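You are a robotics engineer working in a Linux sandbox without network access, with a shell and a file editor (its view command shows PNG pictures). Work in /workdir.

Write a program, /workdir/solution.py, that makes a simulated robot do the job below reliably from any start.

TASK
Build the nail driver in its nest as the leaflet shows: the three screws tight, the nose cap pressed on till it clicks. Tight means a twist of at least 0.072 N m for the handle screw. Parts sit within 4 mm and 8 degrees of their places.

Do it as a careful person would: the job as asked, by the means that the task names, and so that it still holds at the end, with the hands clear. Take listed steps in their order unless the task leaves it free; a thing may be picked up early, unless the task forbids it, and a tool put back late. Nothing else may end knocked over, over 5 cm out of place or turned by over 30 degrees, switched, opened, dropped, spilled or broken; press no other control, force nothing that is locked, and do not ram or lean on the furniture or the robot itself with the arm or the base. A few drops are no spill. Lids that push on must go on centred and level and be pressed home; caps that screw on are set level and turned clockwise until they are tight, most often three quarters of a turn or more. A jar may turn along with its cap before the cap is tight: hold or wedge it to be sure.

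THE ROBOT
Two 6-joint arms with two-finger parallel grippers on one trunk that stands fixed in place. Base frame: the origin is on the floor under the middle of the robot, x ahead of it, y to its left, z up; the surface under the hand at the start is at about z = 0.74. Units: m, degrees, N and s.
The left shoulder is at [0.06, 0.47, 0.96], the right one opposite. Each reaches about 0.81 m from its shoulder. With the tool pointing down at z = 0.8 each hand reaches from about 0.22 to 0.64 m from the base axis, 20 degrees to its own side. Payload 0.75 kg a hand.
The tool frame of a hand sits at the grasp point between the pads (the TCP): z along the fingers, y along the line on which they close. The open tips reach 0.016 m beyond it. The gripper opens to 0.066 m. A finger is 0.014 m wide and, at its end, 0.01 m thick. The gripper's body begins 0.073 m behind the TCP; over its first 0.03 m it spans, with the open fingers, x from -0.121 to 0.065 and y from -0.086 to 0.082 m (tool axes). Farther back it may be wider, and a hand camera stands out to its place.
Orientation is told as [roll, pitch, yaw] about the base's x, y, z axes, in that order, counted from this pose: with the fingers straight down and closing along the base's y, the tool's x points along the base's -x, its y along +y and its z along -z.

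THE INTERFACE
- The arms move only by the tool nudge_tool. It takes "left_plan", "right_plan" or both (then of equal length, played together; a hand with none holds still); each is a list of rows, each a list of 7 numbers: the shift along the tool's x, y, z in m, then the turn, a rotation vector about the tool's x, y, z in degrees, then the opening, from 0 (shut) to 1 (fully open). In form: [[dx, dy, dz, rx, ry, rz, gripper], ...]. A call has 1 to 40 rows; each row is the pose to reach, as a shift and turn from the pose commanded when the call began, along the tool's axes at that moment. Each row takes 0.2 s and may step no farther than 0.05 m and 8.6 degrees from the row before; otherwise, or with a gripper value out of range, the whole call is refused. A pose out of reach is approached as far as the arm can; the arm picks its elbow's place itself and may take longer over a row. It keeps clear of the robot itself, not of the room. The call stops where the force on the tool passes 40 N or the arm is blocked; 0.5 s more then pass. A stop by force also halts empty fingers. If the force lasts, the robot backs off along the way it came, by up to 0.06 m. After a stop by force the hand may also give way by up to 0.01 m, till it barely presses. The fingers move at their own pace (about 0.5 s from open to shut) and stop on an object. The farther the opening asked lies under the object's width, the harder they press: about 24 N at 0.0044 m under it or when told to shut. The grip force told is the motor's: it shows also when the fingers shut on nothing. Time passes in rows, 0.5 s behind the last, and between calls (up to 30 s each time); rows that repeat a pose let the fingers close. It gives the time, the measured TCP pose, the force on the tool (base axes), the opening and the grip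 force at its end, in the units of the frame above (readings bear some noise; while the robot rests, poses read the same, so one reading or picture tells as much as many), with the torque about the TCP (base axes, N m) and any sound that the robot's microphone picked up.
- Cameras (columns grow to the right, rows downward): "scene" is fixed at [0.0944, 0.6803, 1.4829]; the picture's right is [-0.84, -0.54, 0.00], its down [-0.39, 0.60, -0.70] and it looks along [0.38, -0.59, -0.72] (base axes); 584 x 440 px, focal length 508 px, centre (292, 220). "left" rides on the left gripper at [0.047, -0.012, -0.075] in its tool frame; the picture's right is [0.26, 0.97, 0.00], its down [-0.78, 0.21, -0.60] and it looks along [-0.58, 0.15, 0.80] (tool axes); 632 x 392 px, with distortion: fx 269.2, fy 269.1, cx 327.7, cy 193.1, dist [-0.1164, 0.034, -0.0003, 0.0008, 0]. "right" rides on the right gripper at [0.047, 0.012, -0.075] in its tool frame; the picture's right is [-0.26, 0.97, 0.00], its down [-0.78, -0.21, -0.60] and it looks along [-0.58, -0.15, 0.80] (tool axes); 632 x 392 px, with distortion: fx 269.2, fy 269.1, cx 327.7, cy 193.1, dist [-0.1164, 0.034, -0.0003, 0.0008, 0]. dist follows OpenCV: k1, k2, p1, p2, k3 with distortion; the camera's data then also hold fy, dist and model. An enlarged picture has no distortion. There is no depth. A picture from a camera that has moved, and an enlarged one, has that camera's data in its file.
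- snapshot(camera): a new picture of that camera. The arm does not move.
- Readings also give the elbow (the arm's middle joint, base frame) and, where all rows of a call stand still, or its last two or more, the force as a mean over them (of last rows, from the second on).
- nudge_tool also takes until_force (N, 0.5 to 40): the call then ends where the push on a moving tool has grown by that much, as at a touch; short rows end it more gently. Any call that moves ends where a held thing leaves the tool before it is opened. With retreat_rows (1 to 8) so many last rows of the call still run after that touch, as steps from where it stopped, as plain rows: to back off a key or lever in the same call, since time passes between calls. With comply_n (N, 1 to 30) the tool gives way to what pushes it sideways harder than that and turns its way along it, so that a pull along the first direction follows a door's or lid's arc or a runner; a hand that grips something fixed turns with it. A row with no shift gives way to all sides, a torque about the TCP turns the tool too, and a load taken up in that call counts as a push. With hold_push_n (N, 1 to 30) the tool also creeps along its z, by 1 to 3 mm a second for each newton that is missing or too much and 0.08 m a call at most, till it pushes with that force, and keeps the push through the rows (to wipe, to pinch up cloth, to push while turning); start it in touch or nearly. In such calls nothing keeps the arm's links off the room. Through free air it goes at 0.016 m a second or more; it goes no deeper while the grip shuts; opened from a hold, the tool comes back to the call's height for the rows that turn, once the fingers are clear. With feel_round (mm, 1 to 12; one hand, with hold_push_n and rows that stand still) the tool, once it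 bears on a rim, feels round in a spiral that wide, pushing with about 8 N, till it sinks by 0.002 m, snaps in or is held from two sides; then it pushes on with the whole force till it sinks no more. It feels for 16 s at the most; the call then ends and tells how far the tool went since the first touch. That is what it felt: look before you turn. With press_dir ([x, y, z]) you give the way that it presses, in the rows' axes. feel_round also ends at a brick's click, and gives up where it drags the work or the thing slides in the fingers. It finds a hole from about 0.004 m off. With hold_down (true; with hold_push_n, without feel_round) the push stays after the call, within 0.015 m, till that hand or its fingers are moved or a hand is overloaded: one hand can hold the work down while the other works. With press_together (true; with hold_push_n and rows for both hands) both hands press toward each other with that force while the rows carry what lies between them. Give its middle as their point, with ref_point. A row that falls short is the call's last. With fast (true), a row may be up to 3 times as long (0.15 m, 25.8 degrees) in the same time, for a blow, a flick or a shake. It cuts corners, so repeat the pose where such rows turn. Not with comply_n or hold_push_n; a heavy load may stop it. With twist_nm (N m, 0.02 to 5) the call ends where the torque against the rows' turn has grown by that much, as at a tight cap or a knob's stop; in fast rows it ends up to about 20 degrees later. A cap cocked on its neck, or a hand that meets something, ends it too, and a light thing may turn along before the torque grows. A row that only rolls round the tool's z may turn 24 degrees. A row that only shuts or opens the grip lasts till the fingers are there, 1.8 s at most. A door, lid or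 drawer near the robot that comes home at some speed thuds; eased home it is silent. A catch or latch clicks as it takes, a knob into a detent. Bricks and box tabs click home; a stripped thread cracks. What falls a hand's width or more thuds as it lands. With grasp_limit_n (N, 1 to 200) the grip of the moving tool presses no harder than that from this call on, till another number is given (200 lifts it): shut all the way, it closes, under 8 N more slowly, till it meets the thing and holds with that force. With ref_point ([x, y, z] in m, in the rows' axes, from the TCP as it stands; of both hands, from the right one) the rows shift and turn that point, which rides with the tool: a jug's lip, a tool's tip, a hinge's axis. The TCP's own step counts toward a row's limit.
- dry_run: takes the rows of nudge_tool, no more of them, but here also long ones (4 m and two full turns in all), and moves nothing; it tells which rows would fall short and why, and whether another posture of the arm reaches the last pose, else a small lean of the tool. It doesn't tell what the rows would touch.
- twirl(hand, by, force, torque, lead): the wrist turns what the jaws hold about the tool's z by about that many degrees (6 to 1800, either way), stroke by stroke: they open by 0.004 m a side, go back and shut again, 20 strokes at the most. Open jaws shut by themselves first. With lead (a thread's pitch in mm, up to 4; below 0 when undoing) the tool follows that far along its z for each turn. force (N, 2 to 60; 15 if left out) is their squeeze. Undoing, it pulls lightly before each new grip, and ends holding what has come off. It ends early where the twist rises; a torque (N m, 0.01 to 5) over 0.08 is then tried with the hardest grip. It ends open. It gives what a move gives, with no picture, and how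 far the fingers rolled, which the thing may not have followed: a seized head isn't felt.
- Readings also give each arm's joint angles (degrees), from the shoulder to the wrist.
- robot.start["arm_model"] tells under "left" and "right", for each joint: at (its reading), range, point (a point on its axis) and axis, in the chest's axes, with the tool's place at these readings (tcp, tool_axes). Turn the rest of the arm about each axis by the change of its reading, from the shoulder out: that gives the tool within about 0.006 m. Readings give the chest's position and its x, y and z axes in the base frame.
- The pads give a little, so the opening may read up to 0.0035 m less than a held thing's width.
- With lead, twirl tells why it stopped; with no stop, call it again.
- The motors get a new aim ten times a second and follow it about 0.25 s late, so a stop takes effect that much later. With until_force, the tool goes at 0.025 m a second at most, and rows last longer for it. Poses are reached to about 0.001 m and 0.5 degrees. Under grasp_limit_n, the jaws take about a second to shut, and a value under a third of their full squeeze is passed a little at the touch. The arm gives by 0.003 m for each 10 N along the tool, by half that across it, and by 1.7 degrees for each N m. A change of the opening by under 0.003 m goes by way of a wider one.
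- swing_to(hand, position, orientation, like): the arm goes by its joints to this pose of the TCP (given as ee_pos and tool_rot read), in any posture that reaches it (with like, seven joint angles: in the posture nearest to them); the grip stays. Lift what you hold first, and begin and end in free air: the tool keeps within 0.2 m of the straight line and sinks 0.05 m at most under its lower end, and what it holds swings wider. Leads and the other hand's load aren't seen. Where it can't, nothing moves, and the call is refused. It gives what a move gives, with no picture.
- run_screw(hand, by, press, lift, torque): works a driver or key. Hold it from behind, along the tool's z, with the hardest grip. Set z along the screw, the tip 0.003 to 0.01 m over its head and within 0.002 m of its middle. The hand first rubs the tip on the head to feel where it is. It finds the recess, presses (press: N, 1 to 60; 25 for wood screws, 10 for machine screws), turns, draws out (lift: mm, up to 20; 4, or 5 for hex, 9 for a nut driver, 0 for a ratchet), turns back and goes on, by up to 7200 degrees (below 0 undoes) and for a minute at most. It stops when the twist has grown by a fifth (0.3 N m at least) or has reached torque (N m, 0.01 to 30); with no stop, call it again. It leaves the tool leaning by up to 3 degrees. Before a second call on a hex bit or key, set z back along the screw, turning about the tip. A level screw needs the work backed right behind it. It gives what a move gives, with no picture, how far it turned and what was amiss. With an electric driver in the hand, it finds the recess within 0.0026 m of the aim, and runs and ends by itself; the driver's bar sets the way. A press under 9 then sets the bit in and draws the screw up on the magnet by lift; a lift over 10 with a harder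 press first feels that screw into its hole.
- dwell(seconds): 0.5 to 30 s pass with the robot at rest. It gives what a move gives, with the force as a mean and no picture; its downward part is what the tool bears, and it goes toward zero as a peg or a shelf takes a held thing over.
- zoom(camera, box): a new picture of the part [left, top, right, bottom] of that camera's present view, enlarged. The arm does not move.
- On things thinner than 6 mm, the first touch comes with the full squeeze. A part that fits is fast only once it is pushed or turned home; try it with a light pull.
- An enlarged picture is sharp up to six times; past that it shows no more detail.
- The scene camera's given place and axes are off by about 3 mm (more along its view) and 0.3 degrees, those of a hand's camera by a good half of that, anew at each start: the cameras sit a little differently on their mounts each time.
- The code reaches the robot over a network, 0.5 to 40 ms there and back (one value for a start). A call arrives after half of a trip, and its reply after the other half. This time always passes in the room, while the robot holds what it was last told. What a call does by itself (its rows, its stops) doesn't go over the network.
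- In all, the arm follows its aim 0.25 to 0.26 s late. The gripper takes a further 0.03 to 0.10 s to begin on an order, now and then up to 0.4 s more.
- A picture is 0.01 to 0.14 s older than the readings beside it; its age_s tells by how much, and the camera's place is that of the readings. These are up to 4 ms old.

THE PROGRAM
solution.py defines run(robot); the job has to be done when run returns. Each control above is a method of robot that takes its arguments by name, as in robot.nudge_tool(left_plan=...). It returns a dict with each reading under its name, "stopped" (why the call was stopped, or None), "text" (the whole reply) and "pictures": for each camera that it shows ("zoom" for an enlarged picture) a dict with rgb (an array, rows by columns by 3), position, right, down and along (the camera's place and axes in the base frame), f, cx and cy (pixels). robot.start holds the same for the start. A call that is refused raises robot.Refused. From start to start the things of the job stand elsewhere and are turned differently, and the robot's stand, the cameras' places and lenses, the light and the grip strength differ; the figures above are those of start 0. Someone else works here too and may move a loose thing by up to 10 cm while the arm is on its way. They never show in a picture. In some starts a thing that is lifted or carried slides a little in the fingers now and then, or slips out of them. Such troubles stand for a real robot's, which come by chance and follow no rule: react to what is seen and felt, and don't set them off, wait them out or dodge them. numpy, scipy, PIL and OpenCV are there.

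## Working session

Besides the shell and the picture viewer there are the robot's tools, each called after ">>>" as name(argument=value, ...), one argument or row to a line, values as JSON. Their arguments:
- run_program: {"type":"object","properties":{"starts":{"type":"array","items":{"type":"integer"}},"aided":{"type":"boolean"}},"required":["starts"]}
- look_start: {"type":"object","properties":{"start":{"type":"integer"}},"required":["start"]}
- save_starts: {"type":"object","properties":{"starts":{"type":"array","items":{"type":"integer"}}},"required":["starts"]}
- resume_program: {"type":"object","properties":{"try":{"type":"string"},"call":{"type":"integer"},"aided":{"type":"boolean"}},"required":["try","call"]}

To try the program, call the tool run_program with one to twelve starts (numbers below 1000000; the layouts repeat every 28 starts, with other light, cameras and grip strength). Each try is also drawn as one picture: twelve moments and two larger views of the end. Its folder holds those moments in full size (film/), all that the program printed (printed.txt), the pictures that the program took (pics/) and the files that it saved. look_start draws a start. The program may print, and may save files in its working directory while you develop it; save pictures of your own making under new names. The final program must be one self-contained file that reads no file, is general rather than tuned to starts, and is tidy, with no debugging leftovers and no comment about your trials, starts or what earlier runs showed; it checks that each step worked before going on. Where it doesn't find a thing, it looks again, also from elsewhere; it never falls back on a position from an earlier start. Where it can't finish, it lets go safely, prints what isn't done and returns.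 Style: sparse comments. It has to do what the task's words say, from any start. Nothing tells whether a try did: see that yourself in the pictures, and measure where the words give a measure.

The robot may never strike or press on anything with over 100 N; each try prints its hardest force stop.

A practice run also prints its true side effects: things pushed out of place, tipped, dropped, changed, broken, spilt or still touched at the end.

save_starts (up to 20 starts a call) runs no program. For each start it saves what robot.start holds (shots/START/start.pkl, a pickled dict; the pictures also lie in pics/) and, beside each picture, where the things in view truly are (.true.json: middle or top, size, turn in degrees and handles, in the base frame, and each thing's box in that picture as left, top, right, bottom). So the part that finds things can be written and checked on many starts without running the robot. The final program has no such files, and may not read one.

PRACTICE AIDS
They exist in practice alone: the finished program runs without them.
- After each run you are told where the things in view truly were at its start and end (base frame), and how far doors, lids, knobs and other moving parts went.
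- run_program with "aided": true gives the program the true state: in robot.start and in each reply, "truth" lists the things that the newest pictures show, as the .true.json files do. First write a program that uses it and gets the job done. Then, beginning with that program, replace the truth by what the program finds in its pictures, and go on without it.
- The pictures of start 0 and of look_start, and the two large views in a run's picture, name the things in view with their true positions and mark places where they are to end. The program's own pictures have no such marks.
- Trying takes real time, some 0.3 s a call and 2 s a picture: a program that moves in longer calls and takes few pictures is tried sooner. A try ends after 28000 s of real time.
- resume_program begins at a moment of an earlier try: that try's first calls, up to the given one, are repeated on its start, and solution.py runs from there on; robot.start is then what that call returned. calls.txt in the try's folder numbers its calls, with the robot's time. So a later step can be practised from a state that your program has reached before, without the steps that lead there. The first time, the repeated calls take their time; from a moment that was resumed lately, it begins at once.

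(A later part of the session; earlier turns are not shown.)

>>> run_program(
  starts=[1],
  aided=true,
)

```text
start 1: the program ran to its end; ended at 1 s after 9 calls; force stops 0; side effects: none; picture: runs/003_start1/film.png
truly, at the start (base frame, m): pegged handle half middle [0.424, 0.288, 0.751], turned -173.0 degrees; collared nail tube middle [0.596, -0.196, 0.762], turned 0.0 degrees; brass ram middle [0.537, -0.155, 0.757], turned -1.0 degrees; ram spring middle [0.537, -0.229, 0.757], turned -1.0 degrees; nylon buffer middle [0.536, -0.284, 0.759], turned -1.0 degrees; release button middle [0.326, 0.081, 0.747], turned 161.0 degrees; button spring middle [0.535, -0.329, 0.752], turned -1.0 degrees; drilled handle half middle [0.647, 0.244, 0.749], turned -37.0 degrees; handle screw middle [0.448, -0.169, 0.76], turned 127.0 degrees; handle screw middle [0.424, -0.063, 0.76], turned 92.0 degrees; handle screw middle [0.409, -0.26, 0.754], turned -64.0 degrees; chrome nose cap middle [0.595, -0.321, 0.759], turned -1.0 degrees; electric cross screwdriver middle [0.494, -0.422, 0.899], turned -107.0 degrees; way bar (green end pushed in: it drives in; red: o middle [0.49, -0.421, 0.848], slid to 0.005 (shut -0.005, open 0.005); screw stand middle [0.362, -0.335, 0.751], turned -90.0 degrees; cross screwdriver middle [0.58, -0.449, 0.837], turned -107.0 degrees
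truly, at the end (base frame, m): pegged handle half middle [0.424, 0.288, 0.751], turned -173.0 degrees; collared nail tube middle [0.596, -0.196, 0.762], turned 0.0 degrees; brass ram middle [0.537, -0.155, 0.757], turned -1.0 degrees; ram spring middle [0.537, -0.229, 0.757], turned -1.0 degrees; nylon buffer middle [0.536, -0.284, 0.759], turned -1.0 degrees; release button middle [0.326, 0.081, 0.747], turned 161.0 degrees; button spring middle [0.535, -0.329, 0.752], turned -1.0 degrees; drilled handle half middle [0.647, 0.244, 0.749], turned -37.0 degrees; handle screw middle [0.448, -0.169, 0.76], turned 127.0 degrees; handle screw middle [0.424, -0.063, 0.76], turned 92.0 degrees; handle screw middle [0.409, -0.26, 0.754], turned -64.0 degrees; chrome nose cap middle [0.595, -0.321, 0.759], turned -1.0 degrees; electric cross screwdriver middle [0.494, -0.422, 0.899], turned -107.0 degrees; way bar (green end pushed in: it drives in; red: o middle [0.49, -0.421, 0.848], slid to 0.005 (shut -0.005, open 0.005); screw stand middle [0.362, -0.335, 0.751], turned -90.0 degrees; cross screwdriver middle [0.58, -0.449, 0.837], turned -107.0 degrees
truly, parts that move: way bar (green end pushed in: it drives in; red: o slides from -5 (shut) to 5 (open) mm: 5 at the start, 5 to 5 on the way, 5 at the end
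.54 times; it has an f, cx and cy of its own
{'position': array([ 0.1849, -0.5593,  1.5065]), 'right': array([ 0.8799, -0.4751,  0.    ]), 'down': array([-0.3411, -0.6318, -0.6961]), 'along': array([ 0.3307,  0.6125, -0.718 ]), 'f': 2325.3, 'cx': -425.2, 'cy': 748.0, 'age_s': 0.101, 'rgb': (440, 584, 3)} 4.40 times; it has an f, cx and cy of its own
{'position': array([ 0.1849, -0.5593,  1.5065]), 'right': array([ 0.8799, -0.4751,  0.    ]), 'down': array([-0.3411, -0.6318, -0.6961]), 'along': array([ 0.3307,  0.6125, -0.718 ]), 'f': 2583.6, 'cx': -798.2, 'cy': 586.7, 'age_s': 0.121, 'rgb': (440, 584, 3)} 4.89 times; it has an f, cx and cy of its own
{'position': array([ 0.1849, -0.5593,  1.5065]), 'right': array([ 0.8799, -0.4751,  0.    ]), 'down': array([-0.3411, -0.6318, -0.6961]), 'along': array([ 0.3307,  0.6125, -0.718 ]), 'f': 2583.6, 'cx': -843.6, 'cy': 391.1, 'age_s': 0.107, 'rgb': (440, 584, 3)} 4.89 times; it has an f, cx and cy of its own
{'position': array([ 0.1849, -0.5593,  1.5065]), 'right': array([ 0.8799, -0.4751,  0.    ]), 'down': array([-0.3411, -0.6318, -0.6961]), 'along': array([ 0.3307,  0.6125, -0.718 ]), 'f': 2583.6, 'cx': -358.2, 'cy': 488.9, 'age_s': 0.098, 'rgb': (440, 584, 3)} 4.89 times; it has an f, cx and cy of its own
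{'position': array([ 0.1849, -0.5593,  1.5065]), 'right': array([ 0.8799, -0.4751,  0.    ]), 'down': array([-0.3411, -0.6318, -0.6961]), 'along': array([ 0.3307,  0.6125, -0.718 ]), 'f': 2583.6, 'cx': -602.7, 'cy': 342.2, 'age_s': 0.118, 'rgb': (440, 584, 3)} 4.89 times; it has an f, cx and cy of its own
{'position': array([ 0.1849, -0.5593,  1.5065]), 'right': array([ 0.8799, -0.4751,  0.    ]), 'down': array([-0.3411, -0.6318, -0.6961]), 'along': array([ 0.3307,  0.6125, -0.718 ]), 'f': 2325.3, 'cx': -700.8, 'cy': 176.0, 'age_s': 0.114, 'rgb': (440, 584, 3)} 4.40 times; it has an f, cx and cy of its own
{'position': array([ 0.1849, -0.5593,  1.5065]), 'right': array([ 0.8799, -0.4751,  0.    ]), 'down': array([-0.3411, -0.6318, -0.6961]), 'along': array([ 0.3307,  0.6125, -0.718 ]), 'f': 2583.6, 'cx': -309.3, 'cy': 293.3, 'age_s': 0.101, 'rgb': (440, 584, 3)} 4.89 times; it has an f, cx and cy of its own
{'position': array([ 0.1849, -0.5593,  1.5065]), 'right': array([ 0.8799, -0.4751,  0.    ]), 'down': array([-0.3411, -0.6318, -0.6961]), 'along': array([ 0.3307,  0.6125, -0.718 ]), 'f': 2113.9, 'cx': -500.0, 'cy': 40.0, 'age_s': 0.122, 'rgb': (440, 584, 3)} 4.00 times; it has an f, cx and cy of its own
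```

```bash
cd /workdir; ls -R runs | head -60; head -c 5000 runs/003_start1/printed.txt; cat runs/003_start1/calls.txt
```

```text
runs:
003_start1

runs/003_start1:
calls.txt
film
film.png
pics
printed.txt
solution.py
start.pkl

runs/003_start1/film:
00_0s.png
01_0s.png
02_0s.png
03_0s.png
04_0s.png
05_0s.png
06_1s.png
07_1s.png
08_1s.png
09_1s.png
10_1s.png
11_1s.png

runs/003_start1/pics:
000_left.json
000_left.png
000_right.json
000_right.png
000_scene.json
000_scene.png
001_zoom.json
001_zoom.png
002_zoom.json
002_zoom.png
003_zoom.json
003_zoom.png
004_zoom.json
004_zoom.png
005_zoom.json
005_zoom.png
006_zoom.json
006_zoom.png
007_zoom.json
007_zoom.png
008_zoom.json
008_zoom.png
009_zoom.json
009_zoom.png
/workdir/runs/003_start1 ['.link', 'solution.py', 'printed.txt', 'pics']
{'stopped': None, 'time': 0.0, 'left_ee_pos': [0.3463, 0.0749, 0.9776], 'left_tool_rot': [0.7, 0.4, -0.1], 'left_ft_force': [-0.6, 0.6, -0.1], 'left_moment': [0.03, 0.03, 0.02], 'left_grip_width': 0.0662, 'left_finger_force': 0.1, 'left_joint angles': [54.1, 27.5, 0.0, 66.6, 0.0, 86.7, 54.0], 'left_elbow': [0.1734, 0.3154, 1.2003], 'right_ee_pos': [0.3652, -0.2053, 1.0532], 'right_tool_rot': [-0.4, 0.4, 0.0], 'right_ft_force': [0.1, -0.5, 0.4], 'right_moment': [-0.05, 0.02, 0.01], 'right_grip_width': 0.0658, 'right_finger_force': 0.2, 'right_joint angles': [41.0, 9.0, 0.0, 79.9, -0.1, 91.7, 40.9], 'right_elbow': [0.1415, -0.3994, 1.2423], 'chest position': [-0.001, 0.0003, 0.96], 'chest axes': [[1.0, -0.0002, 0.0], [0.0002, 1.0, 0.0], [0.0, 0.0, 1.0]], 'truth': [{'name': 'pegged handle half', 'centre': [0.424, 0.288, 0.751], 'size': [0.15, 0.125, 0.022], 'yaw': -173.0, 'tilt': 0, 'foot_top_z': [0.74, 0.762]}, {'name': 'collared nail tube', 'centre': [0.596, -0.196, 0.762], 'size': [0.026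, 0.026, 0.135], 'yaw': 0.0, 'tilt': 90, 'foot_top_z': [0.746, 0.778]}, {'name': 'brass ram', 'centre': [0.537, -0.155, 0.757], 'size': [0.018, 0.018, 0.053], 'yaw': -1.0, 'tilt': 90, 'foot_top_z': [0.747, 0.767]}, {'name': 'ram spring', 'centre': [0.537, -0.229, 0.757], 'size': [0.018, 0.018, 0.036], 'yaw': -1.0, 'tilt': 90, 'foot_top_z': [0.747, 0.766]}, {'name': 'nylon buffer', 'centre': [0.536, -0.284, 0.759], 'size': [0.022, 0.022, 0.014], 'yaw': -1.0, 'tilt': 90, 'foot_top_z': [0.747, 0.771]}, {'name': 'release button', 'centre': [0.326, 0.081, 0.747], 'size': [0.024, 0.032, 0.014], 'yaw': 161.0, 'tilt': 0, 'foot_top_z': [0.74, 0.754]}, {'name': 'button spring', 'centre': [0.535, -0.329, 0.752], 'size': [0.009, 0.009, 0.016], 'yaw': -1.0, 'tilt': 90, 'foot_top_z': [0.747, 0.758]}, {'name': 'drilled handle half', 'centre': [0.647, 0.244, 0.749], 'size': [0.15, 0.125, 0.017], 'yaw': -37.0, 'tilt': 0, 'foot_top_z': [0.74, 0.757]}, {'name': 'handle screw', 'centre': [0.448, -0.169, 0.76], 'size': [0.009, 0.009, 0.029], 'yaw': 127.0, 'tilt': 0, 'foot_top_z': [0.746, 0.775]}, {'name': 'handle screw', 'centre': [0.424, -0.063, 0.76], 'size': [0.009, 0.009, 0.029], 'yaw': 92.0, 'tilt': 0, 'foot_top_z': [0.746, 0.775]}, {'name': 'handle screw', 'centre': [0.409, -0.26, 0.754], 'size': [0.009, 0.009, 0.029], 'yaw': -64.0, 'tilt': 0, 'foot_top_z': [0.74, 0.769]}, {'name': 'chrome nose cap', 'centre': [0.595, -0.321, 0.759], 'size': [0.022, 0.022, 0.034], 'yaw': -1.0, 'tilt': 90, 'foot_top_z': [0.747, 0.771]}, {'name': 'electric cross screwdriver', 'centre': [0.494, -0.422, 0.899], 'size': [0.042, 0.042, 0.134], 'yaw': -107.0, 'tilt': 0, 'foot_top_z': [0.832, 0.966]}, {'name': 'way bar (green end pushed in: it drives in; red: o', 'centre': [0.49, -0.421, 0.848], 'moves': 'slides',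 'axis': [-0.96, 0.3, -0.01], 'now': 0.005, 'shut_open': [-0.005, 0.005]}, {'name': 'screw stand', 'centre': [0.362, -0.335, 0.751], 'size': [0.15, 0.048, 0.022], 'yaw': -90.0, 'tilt': 0, 'foot_top_z': [0.74, 0.762]}, {'name': 'cross screwdriver', 'centre': [0.58, -0.449, 0.837], 'size': [0.031, 0.027, 0.183], 'yaw': -107.0, 'tilt': 1, 'foot_top_z': [0.746, 0.929]}], 'arm_model': {'left': {'at': [54.11, 27.54, 0.0, 66.65, -0.04, 86.71, 53.96], 'range': [[-175.0, 175.0], [-104.0, 70.0], [0.0, 0.0], [2.0, 178.0], [-175.0, 175.0], [-105.0, 126.0], [-175.0, 175.0]], 'point': [[0.06, 0.47, -0.048], [0.06, 0.47, 0.0], [0.06, 0.47, 0.0], [0.1722, 0.3149, 0.2385], [0.2892, 0.1532, 0.2239], [0.3476, 0.0724, 0.2166], [0.3467, 0.0738, 0.1119]], 'axis': [[0.0, 0.0, -1.0], [0.8102, 0.5862, 0.0], [0.0, 0.0, 0.0], [0.8102, 0.5862, 0.0], [-0.5846, 0.808, 0.0729], [0.8102, 0.5861, 0.0007], [0.0085, -0.013, 0.9999]], 'slides': [False, False, False, False, False, False, False], 'tcp': [0.346, 0.075, 0.0169], 'tool_axes': [[-1.0, 0.0019, 0.0077], [0.002, 0.9999, 0.013], [-0.0077, 0.013, -0.9999]]}, 'right': {'at': [40.99, 9.0, 0.0, 79.88, -0.06, 91.72, 40.95], 'range': [[-175.0, 175.0], [-104.0, 70.0], [0.0, 0.0], [2.0, 178.0], [-175.0, 175.0], [-105.0, 126.0], [-175.0, 175.0]], 'point': [[0.06, -0.47, -0.0481], [0.06, -0.47, 0.0], [0.06, -0.47, 0.0], [0.1398, -0.4006, 0.287], [0.2908, -0.2695, 0.2909], [0.3663, -0.2039, 0.2929], [0.3655, -0.2047, 0.1881]], 'axis': [[0.0, 0.0, 1.0], [-0.6559, 0.7549, 0.0], [0.0, 0.0, 0.0], [-0.6559, 0.7549, 0.0], [0.7547, 0.6557, 0.0196], [-0.6558, 0.7549, -0.0011], [-0.0072, -0.0076, -0.9999]], 'slides': [False, False, False, False, False, False, False], 'tcp': [0.3649, -0.2054, 0.0931], 'tool_axes': [[-1.0, 0.0002, 0.0064], [0.0001, 1.0, -0.0076], [-0.0064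, -0.0076, -1.0]]}}}
['Refused', '__class__', '__delattr__', '__dict__', '__dir__', '__doc__', '__eq__', '__firstlineno__', '__format__', '__ge__', '__getattr__', '__getattribute__', '__getstate__', '__gt__', '__hash__', '__init__', '__init_subclass__', '__le__', '__lt__', '__module__', '__ne__', '__new__', '__reduce1 0.3 s zoom
2 0.3 s zoom
3 0.3 s zoom
4 0.3 s zoom
5 0.4 s zoom
6 0.4 s zoom
7 0.5 s zoom
8 0.5 s zoom
9 0.6 s zoom
```

```bash
cd /workdir && mkdir -p tools && cat > tools/mont.py <<'E'
import sys
from PIL import Image, ImageDraw
def mont(files,out,cols=3,scale=1.0):
    ims=[Image.open(f).convert('RGB') for f in files]
    ims=[i.resize((int(i.width*scale),int(i.height*scale)),Image.LANCZOS) if scale!=1 else i for i in ims]
    W=max(i.width for i in ims);H=max(i.height for i in ims)
    rows=(len(ims)+cols-1)//cols
    o=Image.new('RGB',(W*min(cols,len(ims)),H*rows))
    for k,i in enumerate(ims):
        ImageDraw.Draw(i).text((3,3),files[k].split('/')[-1],fill=(255,255,0))
        o.paste(i,((k%cols)*W,(k//cols)*H))
    o.save(out)
if __name__=='__main__':
    mont(sys.argv[4:],sys.argv[1],int(sys.argv[2]),float(sys.argv[3]))
E
python3 tools/mont.py /tmp/m.png 3 1 runs/003_start1/pics/00[1-9]_zoom.png
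```

```text
(no output)
```

View /tmp/m.png

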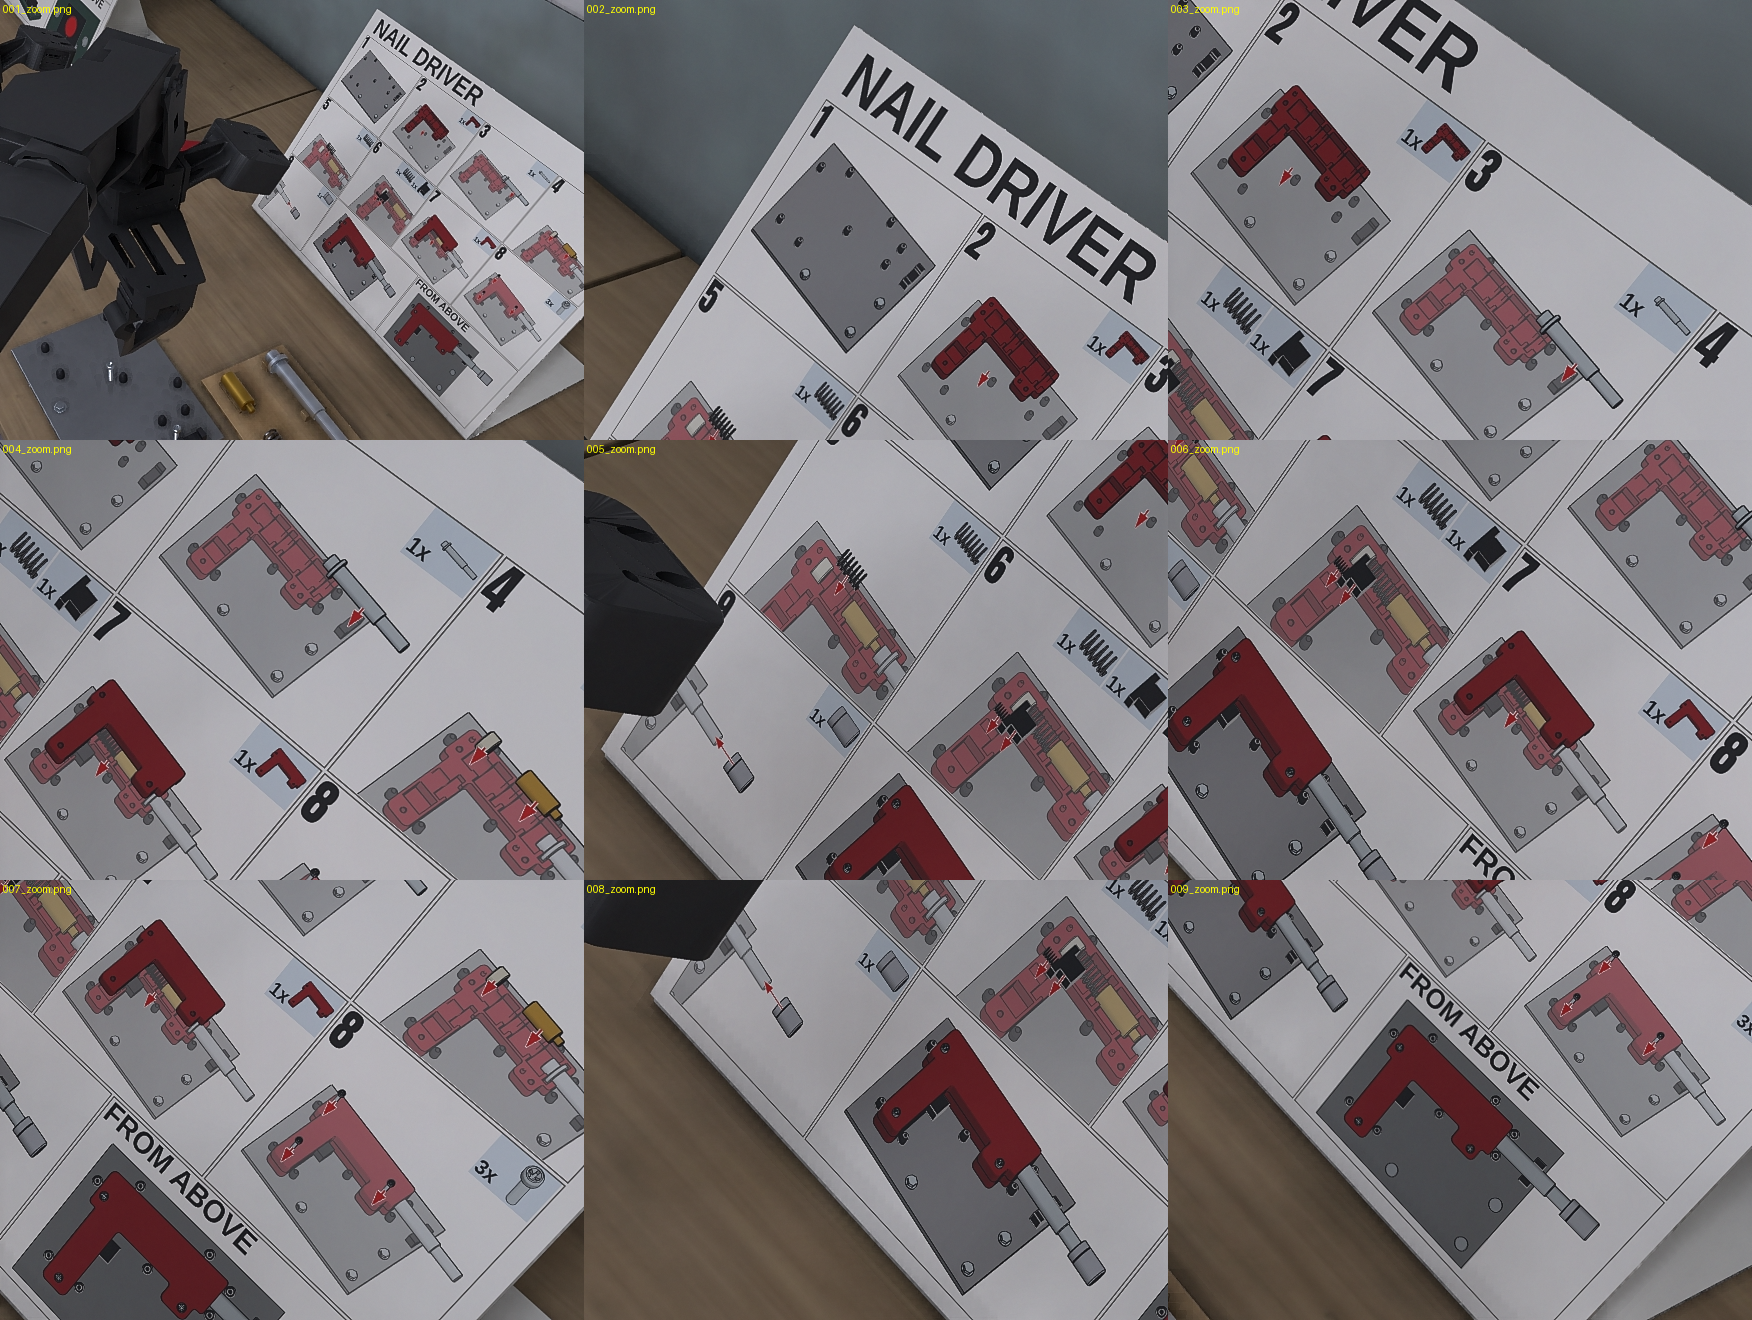

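```bash
cd /workdir
cat > solution.py <<'E'
import os, pickle, time, numpy as np
from scipy.spatial.transform import Rotation as Rot
R0=np.diag([-1.,1,-1])
def rpy(a): return Rot.from_euler('xyz',a,degrees=True).as_matrix()@R0
def run(robot):
    st={'r':robot.start}
    log=[]
    def pose(h): return np.array(st['r'][h+'_ee_pos']), rpy(st['r'][h+'_tool_rot'])
    def go(h,p,R,g=1.0):
        p0,Ra=pose(h)
        d=Ra.T@(np.array(p)-p0); w=Rot.from_matrix(Ra.T@R).as_rotvec(degrees=True)
        n=max(1,int(np.ceil(max(np.linalg.norm(d)/0.03,np.linalg.norm(w)/7))))
        rows=[list(d*k/n)+list(w*k/n)+[g] for k in range(1,n+1)]
        t=time.time()
        r=robot.nudge_tool(**{h+'_plan':rows}); st['r']=r; log.append(r)
        p1,R1=pose(h)
        print(h,n,'err mm',np.round((p1-p)*1000,1),'deg',np.round(Rot.from_matrix(R1@R.T).as_rotvec(degrees=True),1),r[h+'_ft_force'],r['stopped'],list(r['pictures']),'%.1fs'%(time.time()-t),r['time'])
        return r
    def zoom(c,box):
        t=time.time()
        r=robot.zoom(camera=c,box=list(box)); log.append(r); print('zoom',box,time.time()-t,r['pictures']['zoom']['rgb'].shape,r['pictures']['zoom']['f'])
    r=go('right',[0.33,-0.2,1.02],rpy([0,0,0]))
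    print(r['text'])
    for k in range(3): go('right',[0.33,-0.2,1.02],rpy([0,0,0]))
    go('right',[0.33,-0.4,1.05],rpy([0,0,0]))
    for k in range(3): go('left',[0.36,0.05,0.90],rpy([0,25,0]))
    zoom('left',(160,60,480,260))
    for k in range(2): go('left',[0.33,0.26,0.86],rpy([0,25,0]))
    zoom('left',(160,60,480,260))
    for k in range(2): go('left',[0.50,0.0,0.98],rpy([0,-40,0]))
    zoom('left',(160,60,480,260))
    pickle.dump(log,open('log.pkl','wb'))
E
```

```text
(no output)
```

>>> run_program(
  starts=[0],
  aided=true,
)

```text
start 0: the program ran to its end; ended at 16 s after 15 calls; force stops 0; side effects: none; picture: runs/004_start0/film.png
truly, at the start (base frame, m): pegged handle half middle [0.316, 0.263, 0.751], turned -130.0 degrees; collared nail tube middle [0.56, -0.085, 0.762], turned -8.0 degrees; brass ram middle [0.507, -0.036, 0.757], turned -8.0 degrees; ram spring middle [0.497, -0.11, 0.757], turned -8.0 degrees; nylon buffer middle [0.489, -0.165, 0.759], turned -8.0 degrees; release button middle [0.537, 0.087, 0.747], turned 162.0 degrees; button spring middle [0.483, -0.209, 0.752], turned -8.0 degrees; drilled handle half middle [0.528, 0.281, 0.749], turned -180.0 degrees; handle screw middle [0.321, 0.12, 0.76], turned -27.0 degrees; handle screw middle [0.284, 0.105, 0.754], turned -112.0 degrees; handle screw middle [0.372, -0.152, 0.754], turned -112.0 degrees; chrome nose cap middle [0.543, -0.209, 0.759], turned -8.0 degrees; electric cross screwdriver middle [0.44, -0.35, 0.899], turned -94.0 degrees; screw stand middle [0.312, -0.235, 0.751], turned -90.0 degrees; cross screwdriver middle [0.53, -0.355, 0.837], turned -94.0 degrees; works board middle [0.528, -0.119, 0.749], turned -98.0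 degrees
truly, at the end (base frame, m): pegged handle half middle [0.316, 0.263, 0.751], turned -130.0 degrees; collared nail tube middle [0.56, -0.085, 0.762], turned -8.0 degrees; brass ram middle [0.507, -0.036, 0.757], turned -8.0 degrees; ram spring middle [0.497, -0.11, 0.757], turned -8.0 degrees; nylon buffer middle [0.489, -0.165, 0.759], turned -8.0 degrees; release button middle [0.537, 0.087, 0.747], turned 162.0 degrees; drilled handle half middle [0.528, 0.281, 0.749], turned -180.0 degrees; handle screw middle [0.321, 0.12, 0.76], turned -27.0 degrees; handle screw middle [0.284, 0.105, 0.754], turned -112.0 degrees; handle screw middle [0.372, -0.152, 0.754], turned -112.0 degrees; chrome nose cap middle [0.543, -0.209, 0.759], turned -8.0 degrees; electric cross screwdriver middle [0.44, -0.35, 0.899], turned -94.0 degrees; way bar (green end pushed in: it drives in; red: o middle [0.436, -0.349, 0.848], slid to 0.005 (shut -0.005, open 0.005); works board middle [0.528, -0.119, 0.749], turned -98.0 degrees; cross screwdriver middle [0.53, -0.355, 0.837], turned -94.0 degrees; leaflet middle [0.767, -0.027, 0.873], turned -91.0 degrees
truly, parts that move: way bar (green end pushed in: it drives in; red: o slides from -5 (shut) to 5 (open) mm: 5 at the start, 5 to 5 on the way, 5 at the end
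right 3 err mm [ 2.1  3.7 -5.9] deg [-0.4  0.7  0.2] [11.7, 11.9, 5.0] None [] 1.0s 1.4
time: 1.4
left_ee_pos: [0.2713, 0.1031, 1.0601]
left_tool_rot: [0.6, 0.4, 0.0]
left_ft_force: [-4.1, 6.4, -5.6]
left_moment: [-0.36, -0.14, 0.01]
left_grip_width: 0.0659
left_finger_force: 0.0
left_joint angles: [60.0, 13.0, 0.0, 73.1, 0.1, 94.6, 59.9]
left_elbow: [0.1228, 0.3596, 1.2378]
right_ee_pos: [0.3321, -0.1963, 1.0141]
right_tool_rot: [-0.4, 0.7, 0.2]
right_ft_force: [11.7, 11.9, 5.0]
right_moment: [-0.28, 0.17, 0.0]
right_grip_width: 0.0657
right_finger_force: 0.1
right_joint angles: [45.0, 6.1, 0.0, 91.3, 0.3, 83.4, 44.8]
right_elbow: [0.1246, -0.4044, 1.2503]
right joints allow a turn about the tool's z of: [130.0, -220.0]
chest position: [-0.0002, 0.0001, 0.9607]
chest axes: [[1.0, 0.0, 0.0], [0.0, 1.0, 0.0], [0.0, 0.0, 1.0]]
right 1 err mm [ 0.6 -0.8 -1.2] deg [ 0.1 -0.1 -0.1] [12.1, 12.5, 4.8] None [] 0.5s 2.3
right 1 err mm [ 0.8 -1.8 -1.2] deg [ 0.2 -0.1 -0.1] [7.3, 8.9, -0.4] None [] 0.6s 3.0
right 1 err mm [-3.3 -1.  -0.6] deg [-0.4  0.3  0. ] [-3.7, -4.2, -8.3] None [] 0.5s 3.7
right 7 err mm [3.7 0.2 6.3] deg [ 0.9 -0.6  0.1] [12.6, 3.3, 4.8] None [] 1.2s 5.6
left 7 err mm [-1.7  1.2  4. ] deg [-0.1 -0.3 -0.2] [-19.9, 21.1, -3.0] None [] 1.5s 7.7
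left 1 err mm [ 0.8 -1.9 -1.1] deg [-0.  -0.3 -0.2] [-20.0, 21.9, -3.1] None [] 0.5s 8.4
left 1 err mm [-0.3  0.1 -0.5] deg [0.  0.6 0. ] [-18.7, 19.1, -2.0] None [] 0.4s 9.1
zoom (160, 60, 480, 260) 0.638221263885498 (389, 632, 3) 491.6
left 8 err mm [-2.4 -1.2 -6.3] deg [0.4 1.5 0.2] [13.7, -8.5, -3.9] None [] 1.3s 11.3
left 1 err mm [ 0.8 -1.1 -1.8] deg [-0.   0.   0.1] [12.9, -9.5, -4.0] None [] 0.7s 12.0
zoom (160, 60, 480, 260) 0.7380061149597168 (389, 632, 3) 491.6
left 12 err mm [-2.3  6.9  9.9] deg [-0.5 -0.7 -0.3] [-16.2, 25.7, -5.4] None [] 1.9s 15.0
left 1 err mm [ 2.3  0.4 -0.2] deg [-0.1 -0.7  0.4] [-17.5, 26.9, -7.2] None [] 0.6s 15.8
zoom (160, 60, 480, 260) 0.6139283180236816 (389, 632, 3) 491.6
```

```bash
cd /workdir && ls runs/004_start0/pics; python3 tools/mont.py /tmp/m.png 3 1 runs/004_start0/pics/*_zoom.png; cat runs/004_start0/calls.txt
```

```text
000_left.json
000_left.png
000_right.json
000_right.png
000_scene.json
000_scene.png
010_zoom.json
010_zoom.png
014_zoom.json
014_zoom.png
017_zoom.json
017_zoom.png
1 1.4 s nudge_tool
2 2.3 s nudge_tool
3 3.0 s nudge_tool
4 3.7 s nudge_tool
5 5.6 s nudge_tool
6 7.7 s nudge_tool
7 8.4 s nudge_tool
8 9.1 s nudge_tool
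9 9.1 s zoom
10 11.3 s nudge_tool
11 12.0 s nudge_tool
12 12.0 s zoom
13 15.0 s nudge_tool
14 15.8 s nudge_tool
15 15.8 s zoom
```

View /tmp/m.png

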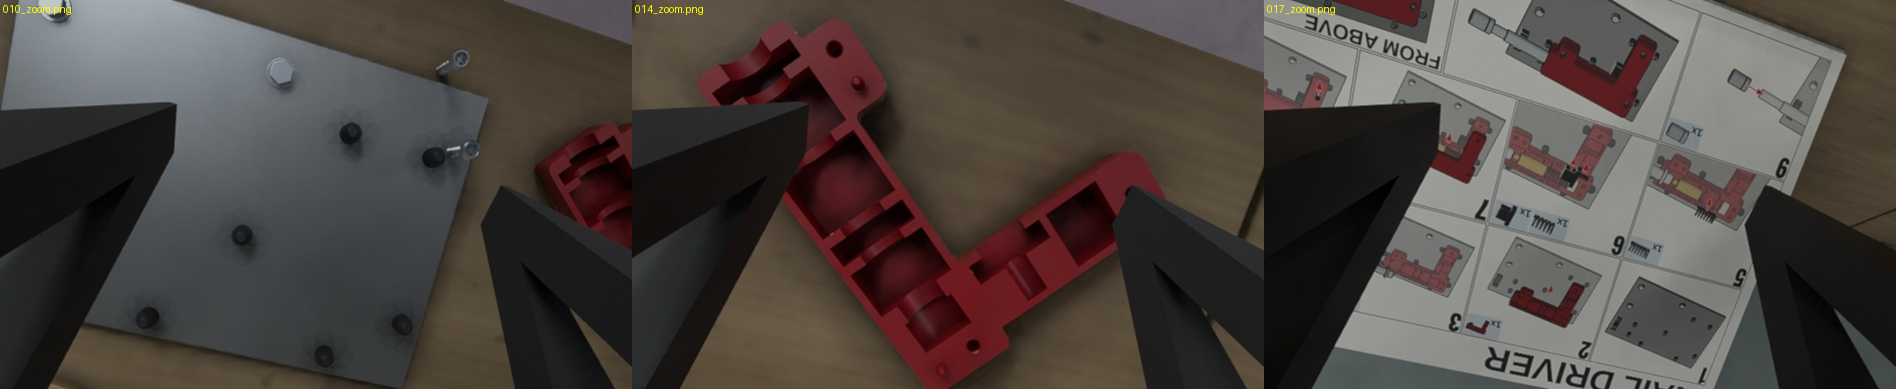

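View /workdir/runs/004_start0/film.png

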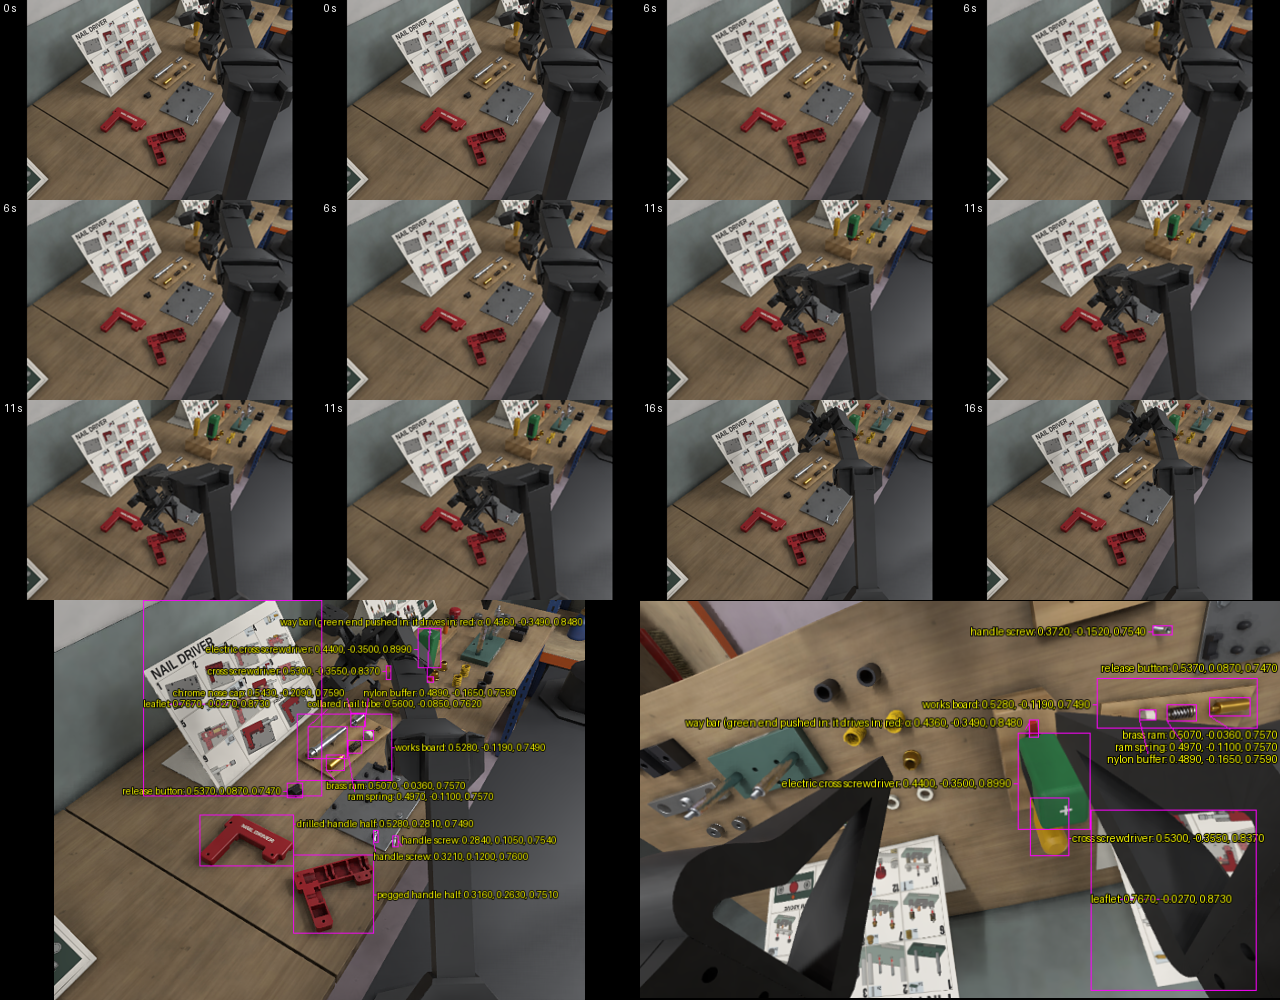

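```bash
cd /workdir && python3 - <<'E'
import json,glob
for i in range(28):
    for f in glob.glob(f'shots/{i}/pics/*.true.json'):
        l=[t for t in json.load(open(f))['things'] if t['name'].startswith('way')]
        if l: print(i,l[0]['now'],l[0]['axis'],end=' | '); break
E
cat > solution.py <<'E'
import os, pickle, time, numpy as np
from scipy.spatial.transform import Rotation as Rot
R0=np.diag([-1.,1,-1])
def rpy(a): return Rot.from_euler('xyz',a,degrees=True).as_matrix()@R0
def run(robot):
    st={'r':robot.start}
    log={}
    def pose(h): return np.array(st['r'][h+'_ee_pos']), rpy(st['r'][h+'_tool_rot'])
    def go(h,p,R,g=1.0):
        p0,Ra=pose(h)
        d=Ra.T@(np.array(p)-p0); w=Rot.from_matrix(Ra.T@R).as_rotvec(degrees=True)
        n=max(1,int(np.ceil(max(np.linalg.norm(d)/0.03,np.linalg.norm(w)/7))))
        rows=[list(d*k/n)+list(w*k/n)+[g] for k in range(1,n+1)]
        r=robot.nudge_tool(**{h+'_plan':rows}); st['r']=r
        return r
    for h,s in(('left',1),('right',-1)):
        p,R=pose(h); go(h,[p[0],p[1],1.1],R)
    cam=robot.start['pictures']['scene']
    side=np.sign(cam['position'][1])
    go('left',[0.2,0.72,1.05],rpy([0,0,50])); go('right',[0.2,-0.72,1.05],rpy([0,0,-50]))
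    r=robot.snapshot(camera='scene'); log['full']=r
    T={}
    for t in r['truth']: T.setdefault(t['name'],[]).append(t)
    print([t['name'] for t in r['truth']])
    def zoom(name,p,size):
        d=np.array(p)-cam['position']; z=d@cam['along']
        u=cam['cx']+cam['f']*(d@cam['right'])/z; v=cam['cy']+cam['f']*(d@cam['down'])/z
        h=max(size*cam['f']/z/2,440/12); w=h*584/440
        box=[int(max(0,u-w)),int(max(0,v-h)),int(min(584,u+w)),int(min(440,v+h))]
        try: log[name]=robot.zoom(camera='scene',box=box)
        except robot.Refused as e: print(name,e)
    for n,s in(('pegged handle half',.17),('drilled handle half',.17),('collared nail tube',.13),('brass ram',.05),('nylon buffer',.05),('chrome nose cap',.05),('release button',.05),('screw stand',.15),('electric cross screwdriver',.25)):
        if n in T: zoom(n,T[n][0]['centre'],s)
    a=np.array(T['brass ram'][0]['centre'])
    zoom('nest',[a[0]-0.14,a[1]+0.04,0.746],0.28)
    pickle.dump(log,open('log.pkl','wb'))
E
```

```text
1 0.005 [-0.96, 0.3, -0.01] | 2 0.005 [-0.98, 0.18, -0.01] | 3 0.005 [-1.0, 0.0, -0.01] | 4 0.005 [-0.95, 0.31, -0.01] | 5 0.005 [-0.97, -0.25, -0.01] | 6 0.005 [-0.99, -0.13, -0.01] | 7 0.005 [-0.91, -0.42, -0.01] | 8 0.005 [-0.99, -0.12, -0.01] | 9 0.005 [-0.97, 0.23, -0.01] | 11 0.005 [-1.0, -0.04, -0.01] | 12 0.005 [-0.99, 0.15, -0.01] | 13 0.005 [-1.0, 0.04, -0.01] | 14 0.005 [-0.99, -0.12, -0.01] | 16 0.005 [-1.0, 0.02, -0.01] | 18 0.005 [-0.96, -0.29, -0.01] | 19 0.005 [-0.96, -0.26, -0.01] | 21 0.005 [-1.0, 0.06, -0.01] | 22 0.005 [-0.92, 0.39, -0.01] | 23 0.005 [-0.98, 0.18, -0.01] | 24 0.005 [-0.97, -0.23, -0.01] | 25 0.005 [-0.97, -0.26, -0.01] | 26 0.005 [-1.0, 0.0, -0.01] | 27 0.005 [-1.0, 0.03, -0.01] | 
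```

>>> run_program(
  starts=[15,20,5],
  aided=true,
)

```text
start 15: the program ran to its end; ended at 11 s after 13 calls; force stops 0; side effects: none; picture: runs/005_start15/film.png
truly, at the start (base frame, m): pegged handle half middle [0.423, 0.319, 0.751], turned -87.0 degrees; collared nail tube middle [0.599, -0.035, 0.762], turned -21.0 degrees; brass ram middle [0.559, 0.025, 0.757], turned -22.0 degrees; ram spring middle [0.532, -0.045, 0.757], turned -22.0 degrees; nylon buffer middle [0.511, -0.096, 0.759], turned -22.0 degrees; release button middle [0.585, 0.162, 0.747], turned -23.0 degrees; button spring middle [0.495, -0.138, 0.752], turned -22.0 degrees; drilled handle half middle [0.602, 0.312, 0.749], turned 1.0 degrees; handle screw middle [0.362, -0.067, 0.754], turned -51.0 degrees; handle screw middle [0.387, 0.219, 0.754], turned 100.0 degrees; handle screw middle [0.727, -0.21, 0.754], turned 65.0 degrees; chrome nose cap middle [0.554, -0.151, 0.759], turned -21.0 degrees; screw stand middle [0.362, -0.185, 0.751], turned -90.0 degrees; electric cross screwdriver middle [0.52, -0.314, 0.899], turned -58.0 degrees; rusty striker middle [0.442, 0.68, 0.792], turned -90.0 degrees; cross screwdriver middle [0.597, -0.267, 0.837], turned -58.0 degrees
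truly, at the end (base frame, m): pegged handle half middle [0.423, 0.319, 0.751], turned -87.0 degrees; collared nail tube middle [0.599, -0.035, 0.762], turned -21.0 degrees; brass ram middle [0.559, 0.025, 0.757], turned -22.0 degrees; ram spring middle [0.532, -0.045, 0.757], turned -22.0 degrees; nylon buffer middle [0.511, -0.096, 0.759], turned -22.0 degrees; release button middle [0.585, 0.162, 0.747], turned -23.0 degrees; button spring middle [0.495, -0.138, 0.752], turned -22.0 degrees; drilled handle half middle [0.602, 0.312, 0.749], turned 1.0 degrees; handle screw middle [0.362, -0.067, 0.754], turned -51.0 degrees; handle screw middle [0.387, 0.219, 0.754], turned 100.0 degrees; chrome nose cap middle [0.554, -0.151, 0.759], turned -21.0 degrees; rusty striker middle [0.442, 0.68, 0.792], turned -90.0 degrees; pillar spacer middle [0.372, -0.545, 0.755], turned -90.0 degrees; press base middle [0.442, -0.71, 0.805], turned -90.0 degrees; barrel saddle middle [0.377, -0.875, 0.754], turned -90.0 degrees; striker stand middle [0.442, 0.68, 0.76], turned -90.0 degrees
['pegged handle half', 'collared nail tube', 'brass ram', 'ram spring', 'nylon buffer', 'release button', 'button spring', 'drilled handle half', 'handle screw', 'handle screw', 'handle screw', 'chrome nose cap', 'rusty striker', 'pillar spacer', 'press base', 'striker stand']

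start 20: the program ran to its end; ended at 12 s after 13 calls; force stops 0; side effects: none; picture: runs/005_start20/film.png
truly, at the start (base frame, m): pegged handle half middle [0.335, 0.214, 0.751], turned 58.0 degrees; collared nail tube middle [0.571, -0.238, 0.762], turned 0.0 degrees; brass ram middle [0.512, -0.197, 0.757], turned 0.0 degrees; ram spring middle [0.512, -0.271, 0.757], turned 0.0 degrees; nylon buffer middle [0.512, -0.326, 0.759], turned 0.0 degrees; release button middle [0.578, -0.092, 0.747], turned 23.0 degrees; button spring middle [0.512, -0.371, 0.752], turned 0.0 degrees; drilled handle half middle [0.542, 0.11, 0.749], turned -94.0 degrees; handle screw middle [0.472, -0.087, 0.754], turned 136.0 degrees; handle screw middle [0.392, -0.099, 0.76], turned -72.0 degrees; handle screw middle [0.35, 0.009, 0.754], turned -52.0 degrees; chrome nose cap middle [0.572, -0.362, 0.759], turned 0.0 degrees; electric cross screwdriver middle [0.512, -0.487, 0.899], turned -73.0 degrees; cross screwdriver middle [0.598, -0.46, 0.837], turned -73.0 degrees; screw stand middle [0.312, -0.385, 0.751], turned -90.0 degrees; works board middle [0.544, -0.275, 0.749], turned -90.0 degrees
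truly, at the end (base frame, m): pegged handle half middle [0.335, 0.214, 0.751], turned 58.0 degrees; collared nail tube middle [0.571, -0.238, 0.762], turned 0.0 degrees; brass ram middle [0.512, -0.197, 0.757], turned 0.0 degrees; ram spring middle [0.512, -0.271, 0.757], turned 0.0 degrees; nylon buffer middle [0.512, -0.326, 0.759], turned 0.0 degrees; release button middle [0.578, -0.092, 0.747], turned 23.0 degrees; drilled handle half middle [0.542, 0.11, 0.749], turned -94.0 degrees; handle screw middle [0.472, -0.087, 0.754], turned 136.0 degrees; handle screw middle [0.392, -0.099, 0.76], turned -72.0 degrees; handle screw middle [0.35, 0.009, 0.754], turned -52.0 degrees; chrome nose cap middle [0.572, -0.362, 0.759], turned 0.0 degrees; pillar spacer middle [0.322, -0.68, 0.755], turned -90.0 degrees; pillar spacer middle [0.322, -0.745, 0.755], turned -90.0 degrees; yellow die spring middle [0.392, -0.739, 0.758], turned -90.0 degrees; yellow die spring middle [0.392, -0.674, 0.758], turned -90.0 degrees; flanged bush middle [0.462, -0.68, 0.752], turned -90.0 degrees
['pegged handle half', 'collared nail tube', 'brass ram', 'ram spring', 'nylon buffer', 'release button', 'button spring', 'drilled handle half', 'handle screw', 'handle screw', 'handle screw', 'chrome nose cap', 'pillar spacer', 'pillar spacer', 'yellow die spring', 'yellow die spring']

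start 5: the program ran to its end; ended at 12 s after 13 calls; force stops 0; side effects: none; picture: runs/005_start5/film.png
truly, at the start (base frame, m): pegged handle half middle [0.391, 0.213, 0.751], turned 91.0 degrees; collared nail tube middle [0.618, -0.075, 0.762], turned 7.0 degrees; brass ram middle [0.554, -0.041, 0.757], turned 7.0 degrees; ram spring middle [0.564, -0.115, 0.757], turned 7.0 degrees; nylon buffer middle [0.57, -0.17, 0.759], turned 7.0 degrees; release button middle [0.571, 0.086, 0.747], turned -3.0 degrees; button spring middle [0.575, -0.214, 0.752], turned 7.0 degrees; drilled handle half middle [0.566, 0.231, 0.749], turned 126.0 degrees; handle screw middle [0.431, -0.227, 0.754], turned -99.0 degrees; handle screw middle [0.468, -0.196, 0.754], turned -20.0 degrees; handle screw middle [0.598, -0.272, 0.754], turned -158.0 degrees; chrome nose cap middle [0.634, -0.198, 0.759], turned 7.0 degrees; electric cross screwdriver middle [0.472, -0.422, 0.899], turned -75.0 degrees; way bar (green end pushed in: it drives in; red: o middle [0.468, -0.423, 0.848], slid to 0.005 (shut -0.005, open 0.005); screw stand middle [0.362, -0.285, 0.751], turned -90.0 degrees; cross screwdriver middle [0.559, -0.399, 0.837], turned -75.0 degrees
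truly, at the end (base frame, m): pegged handle half middle [0.391, 0.213, 0.751], turned 91.0 degrees; collared nail tube middle [0.618, -0.075, 0.762], turned 7.0 degrees; brass ram middle [0.554, -0.041, 0.757], turned 7.0 degrees; ram spring middle [0.564, -0.115, 0.757], turned 7.0 degrees; nylon buffer middle [0.57, -0.17, 0.759], turned 7.0 degrees; release button middle [0.571, 0.086, 0.747], turned -3.0 degrees; button spring middle [0.575, -0.214, 0.752], turned 7.0 degrees; drilled handle half middle [0.566, 0.231, 0.749], turned 126.0 degrees; handle screw middle [0.431, -0.227, 0.754], turned -99.0 degrees; handle screw middle [0.468, -0.196, 0.754], turned -20.0 degrees; handle screw middle [0.598, -0.272, 0.754], turned -158.0 degrees; chrome nose cap middle [0.634, -0.198, 0.759], turned 7.0 degrees; pillar spacer middle [0.372, -0.645, 0.755], turned -90.0 degrees; pillar spacer middle [0.372, -0.58, 0.755], turned -90.0 degrees; rusty striker middle [0.442, 0.58, 0.792], turned -90.0 degrees; yellow die spring middle [0.442, -0.639, 0.758], turned -90.0 degrees
truly, parts that move: way bar (green end pushed in: it drives in; red: o slides from -5 (shut) to 5 (open) mm: 5 at the start, 5 to 5 on the way, 5 at the end
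['pegged handle half', 'collared nail tube', 'brass ram', 'ram spring', 'nylon buffer', 'release button', 'button spring', 'drilled handle half', 'handle screw', 'handle screw', 'handle screw', 'chrome nose cap', 'pillar spacer', 'pillar spacer', 'rusty striker', 'yellow die spring']
```

```bash
cd /workdir && python3 tools/mont.py /tmp/m.png 3 1 runs/005_start5/pics/*_zoom.png
```

```text
(no output)
```

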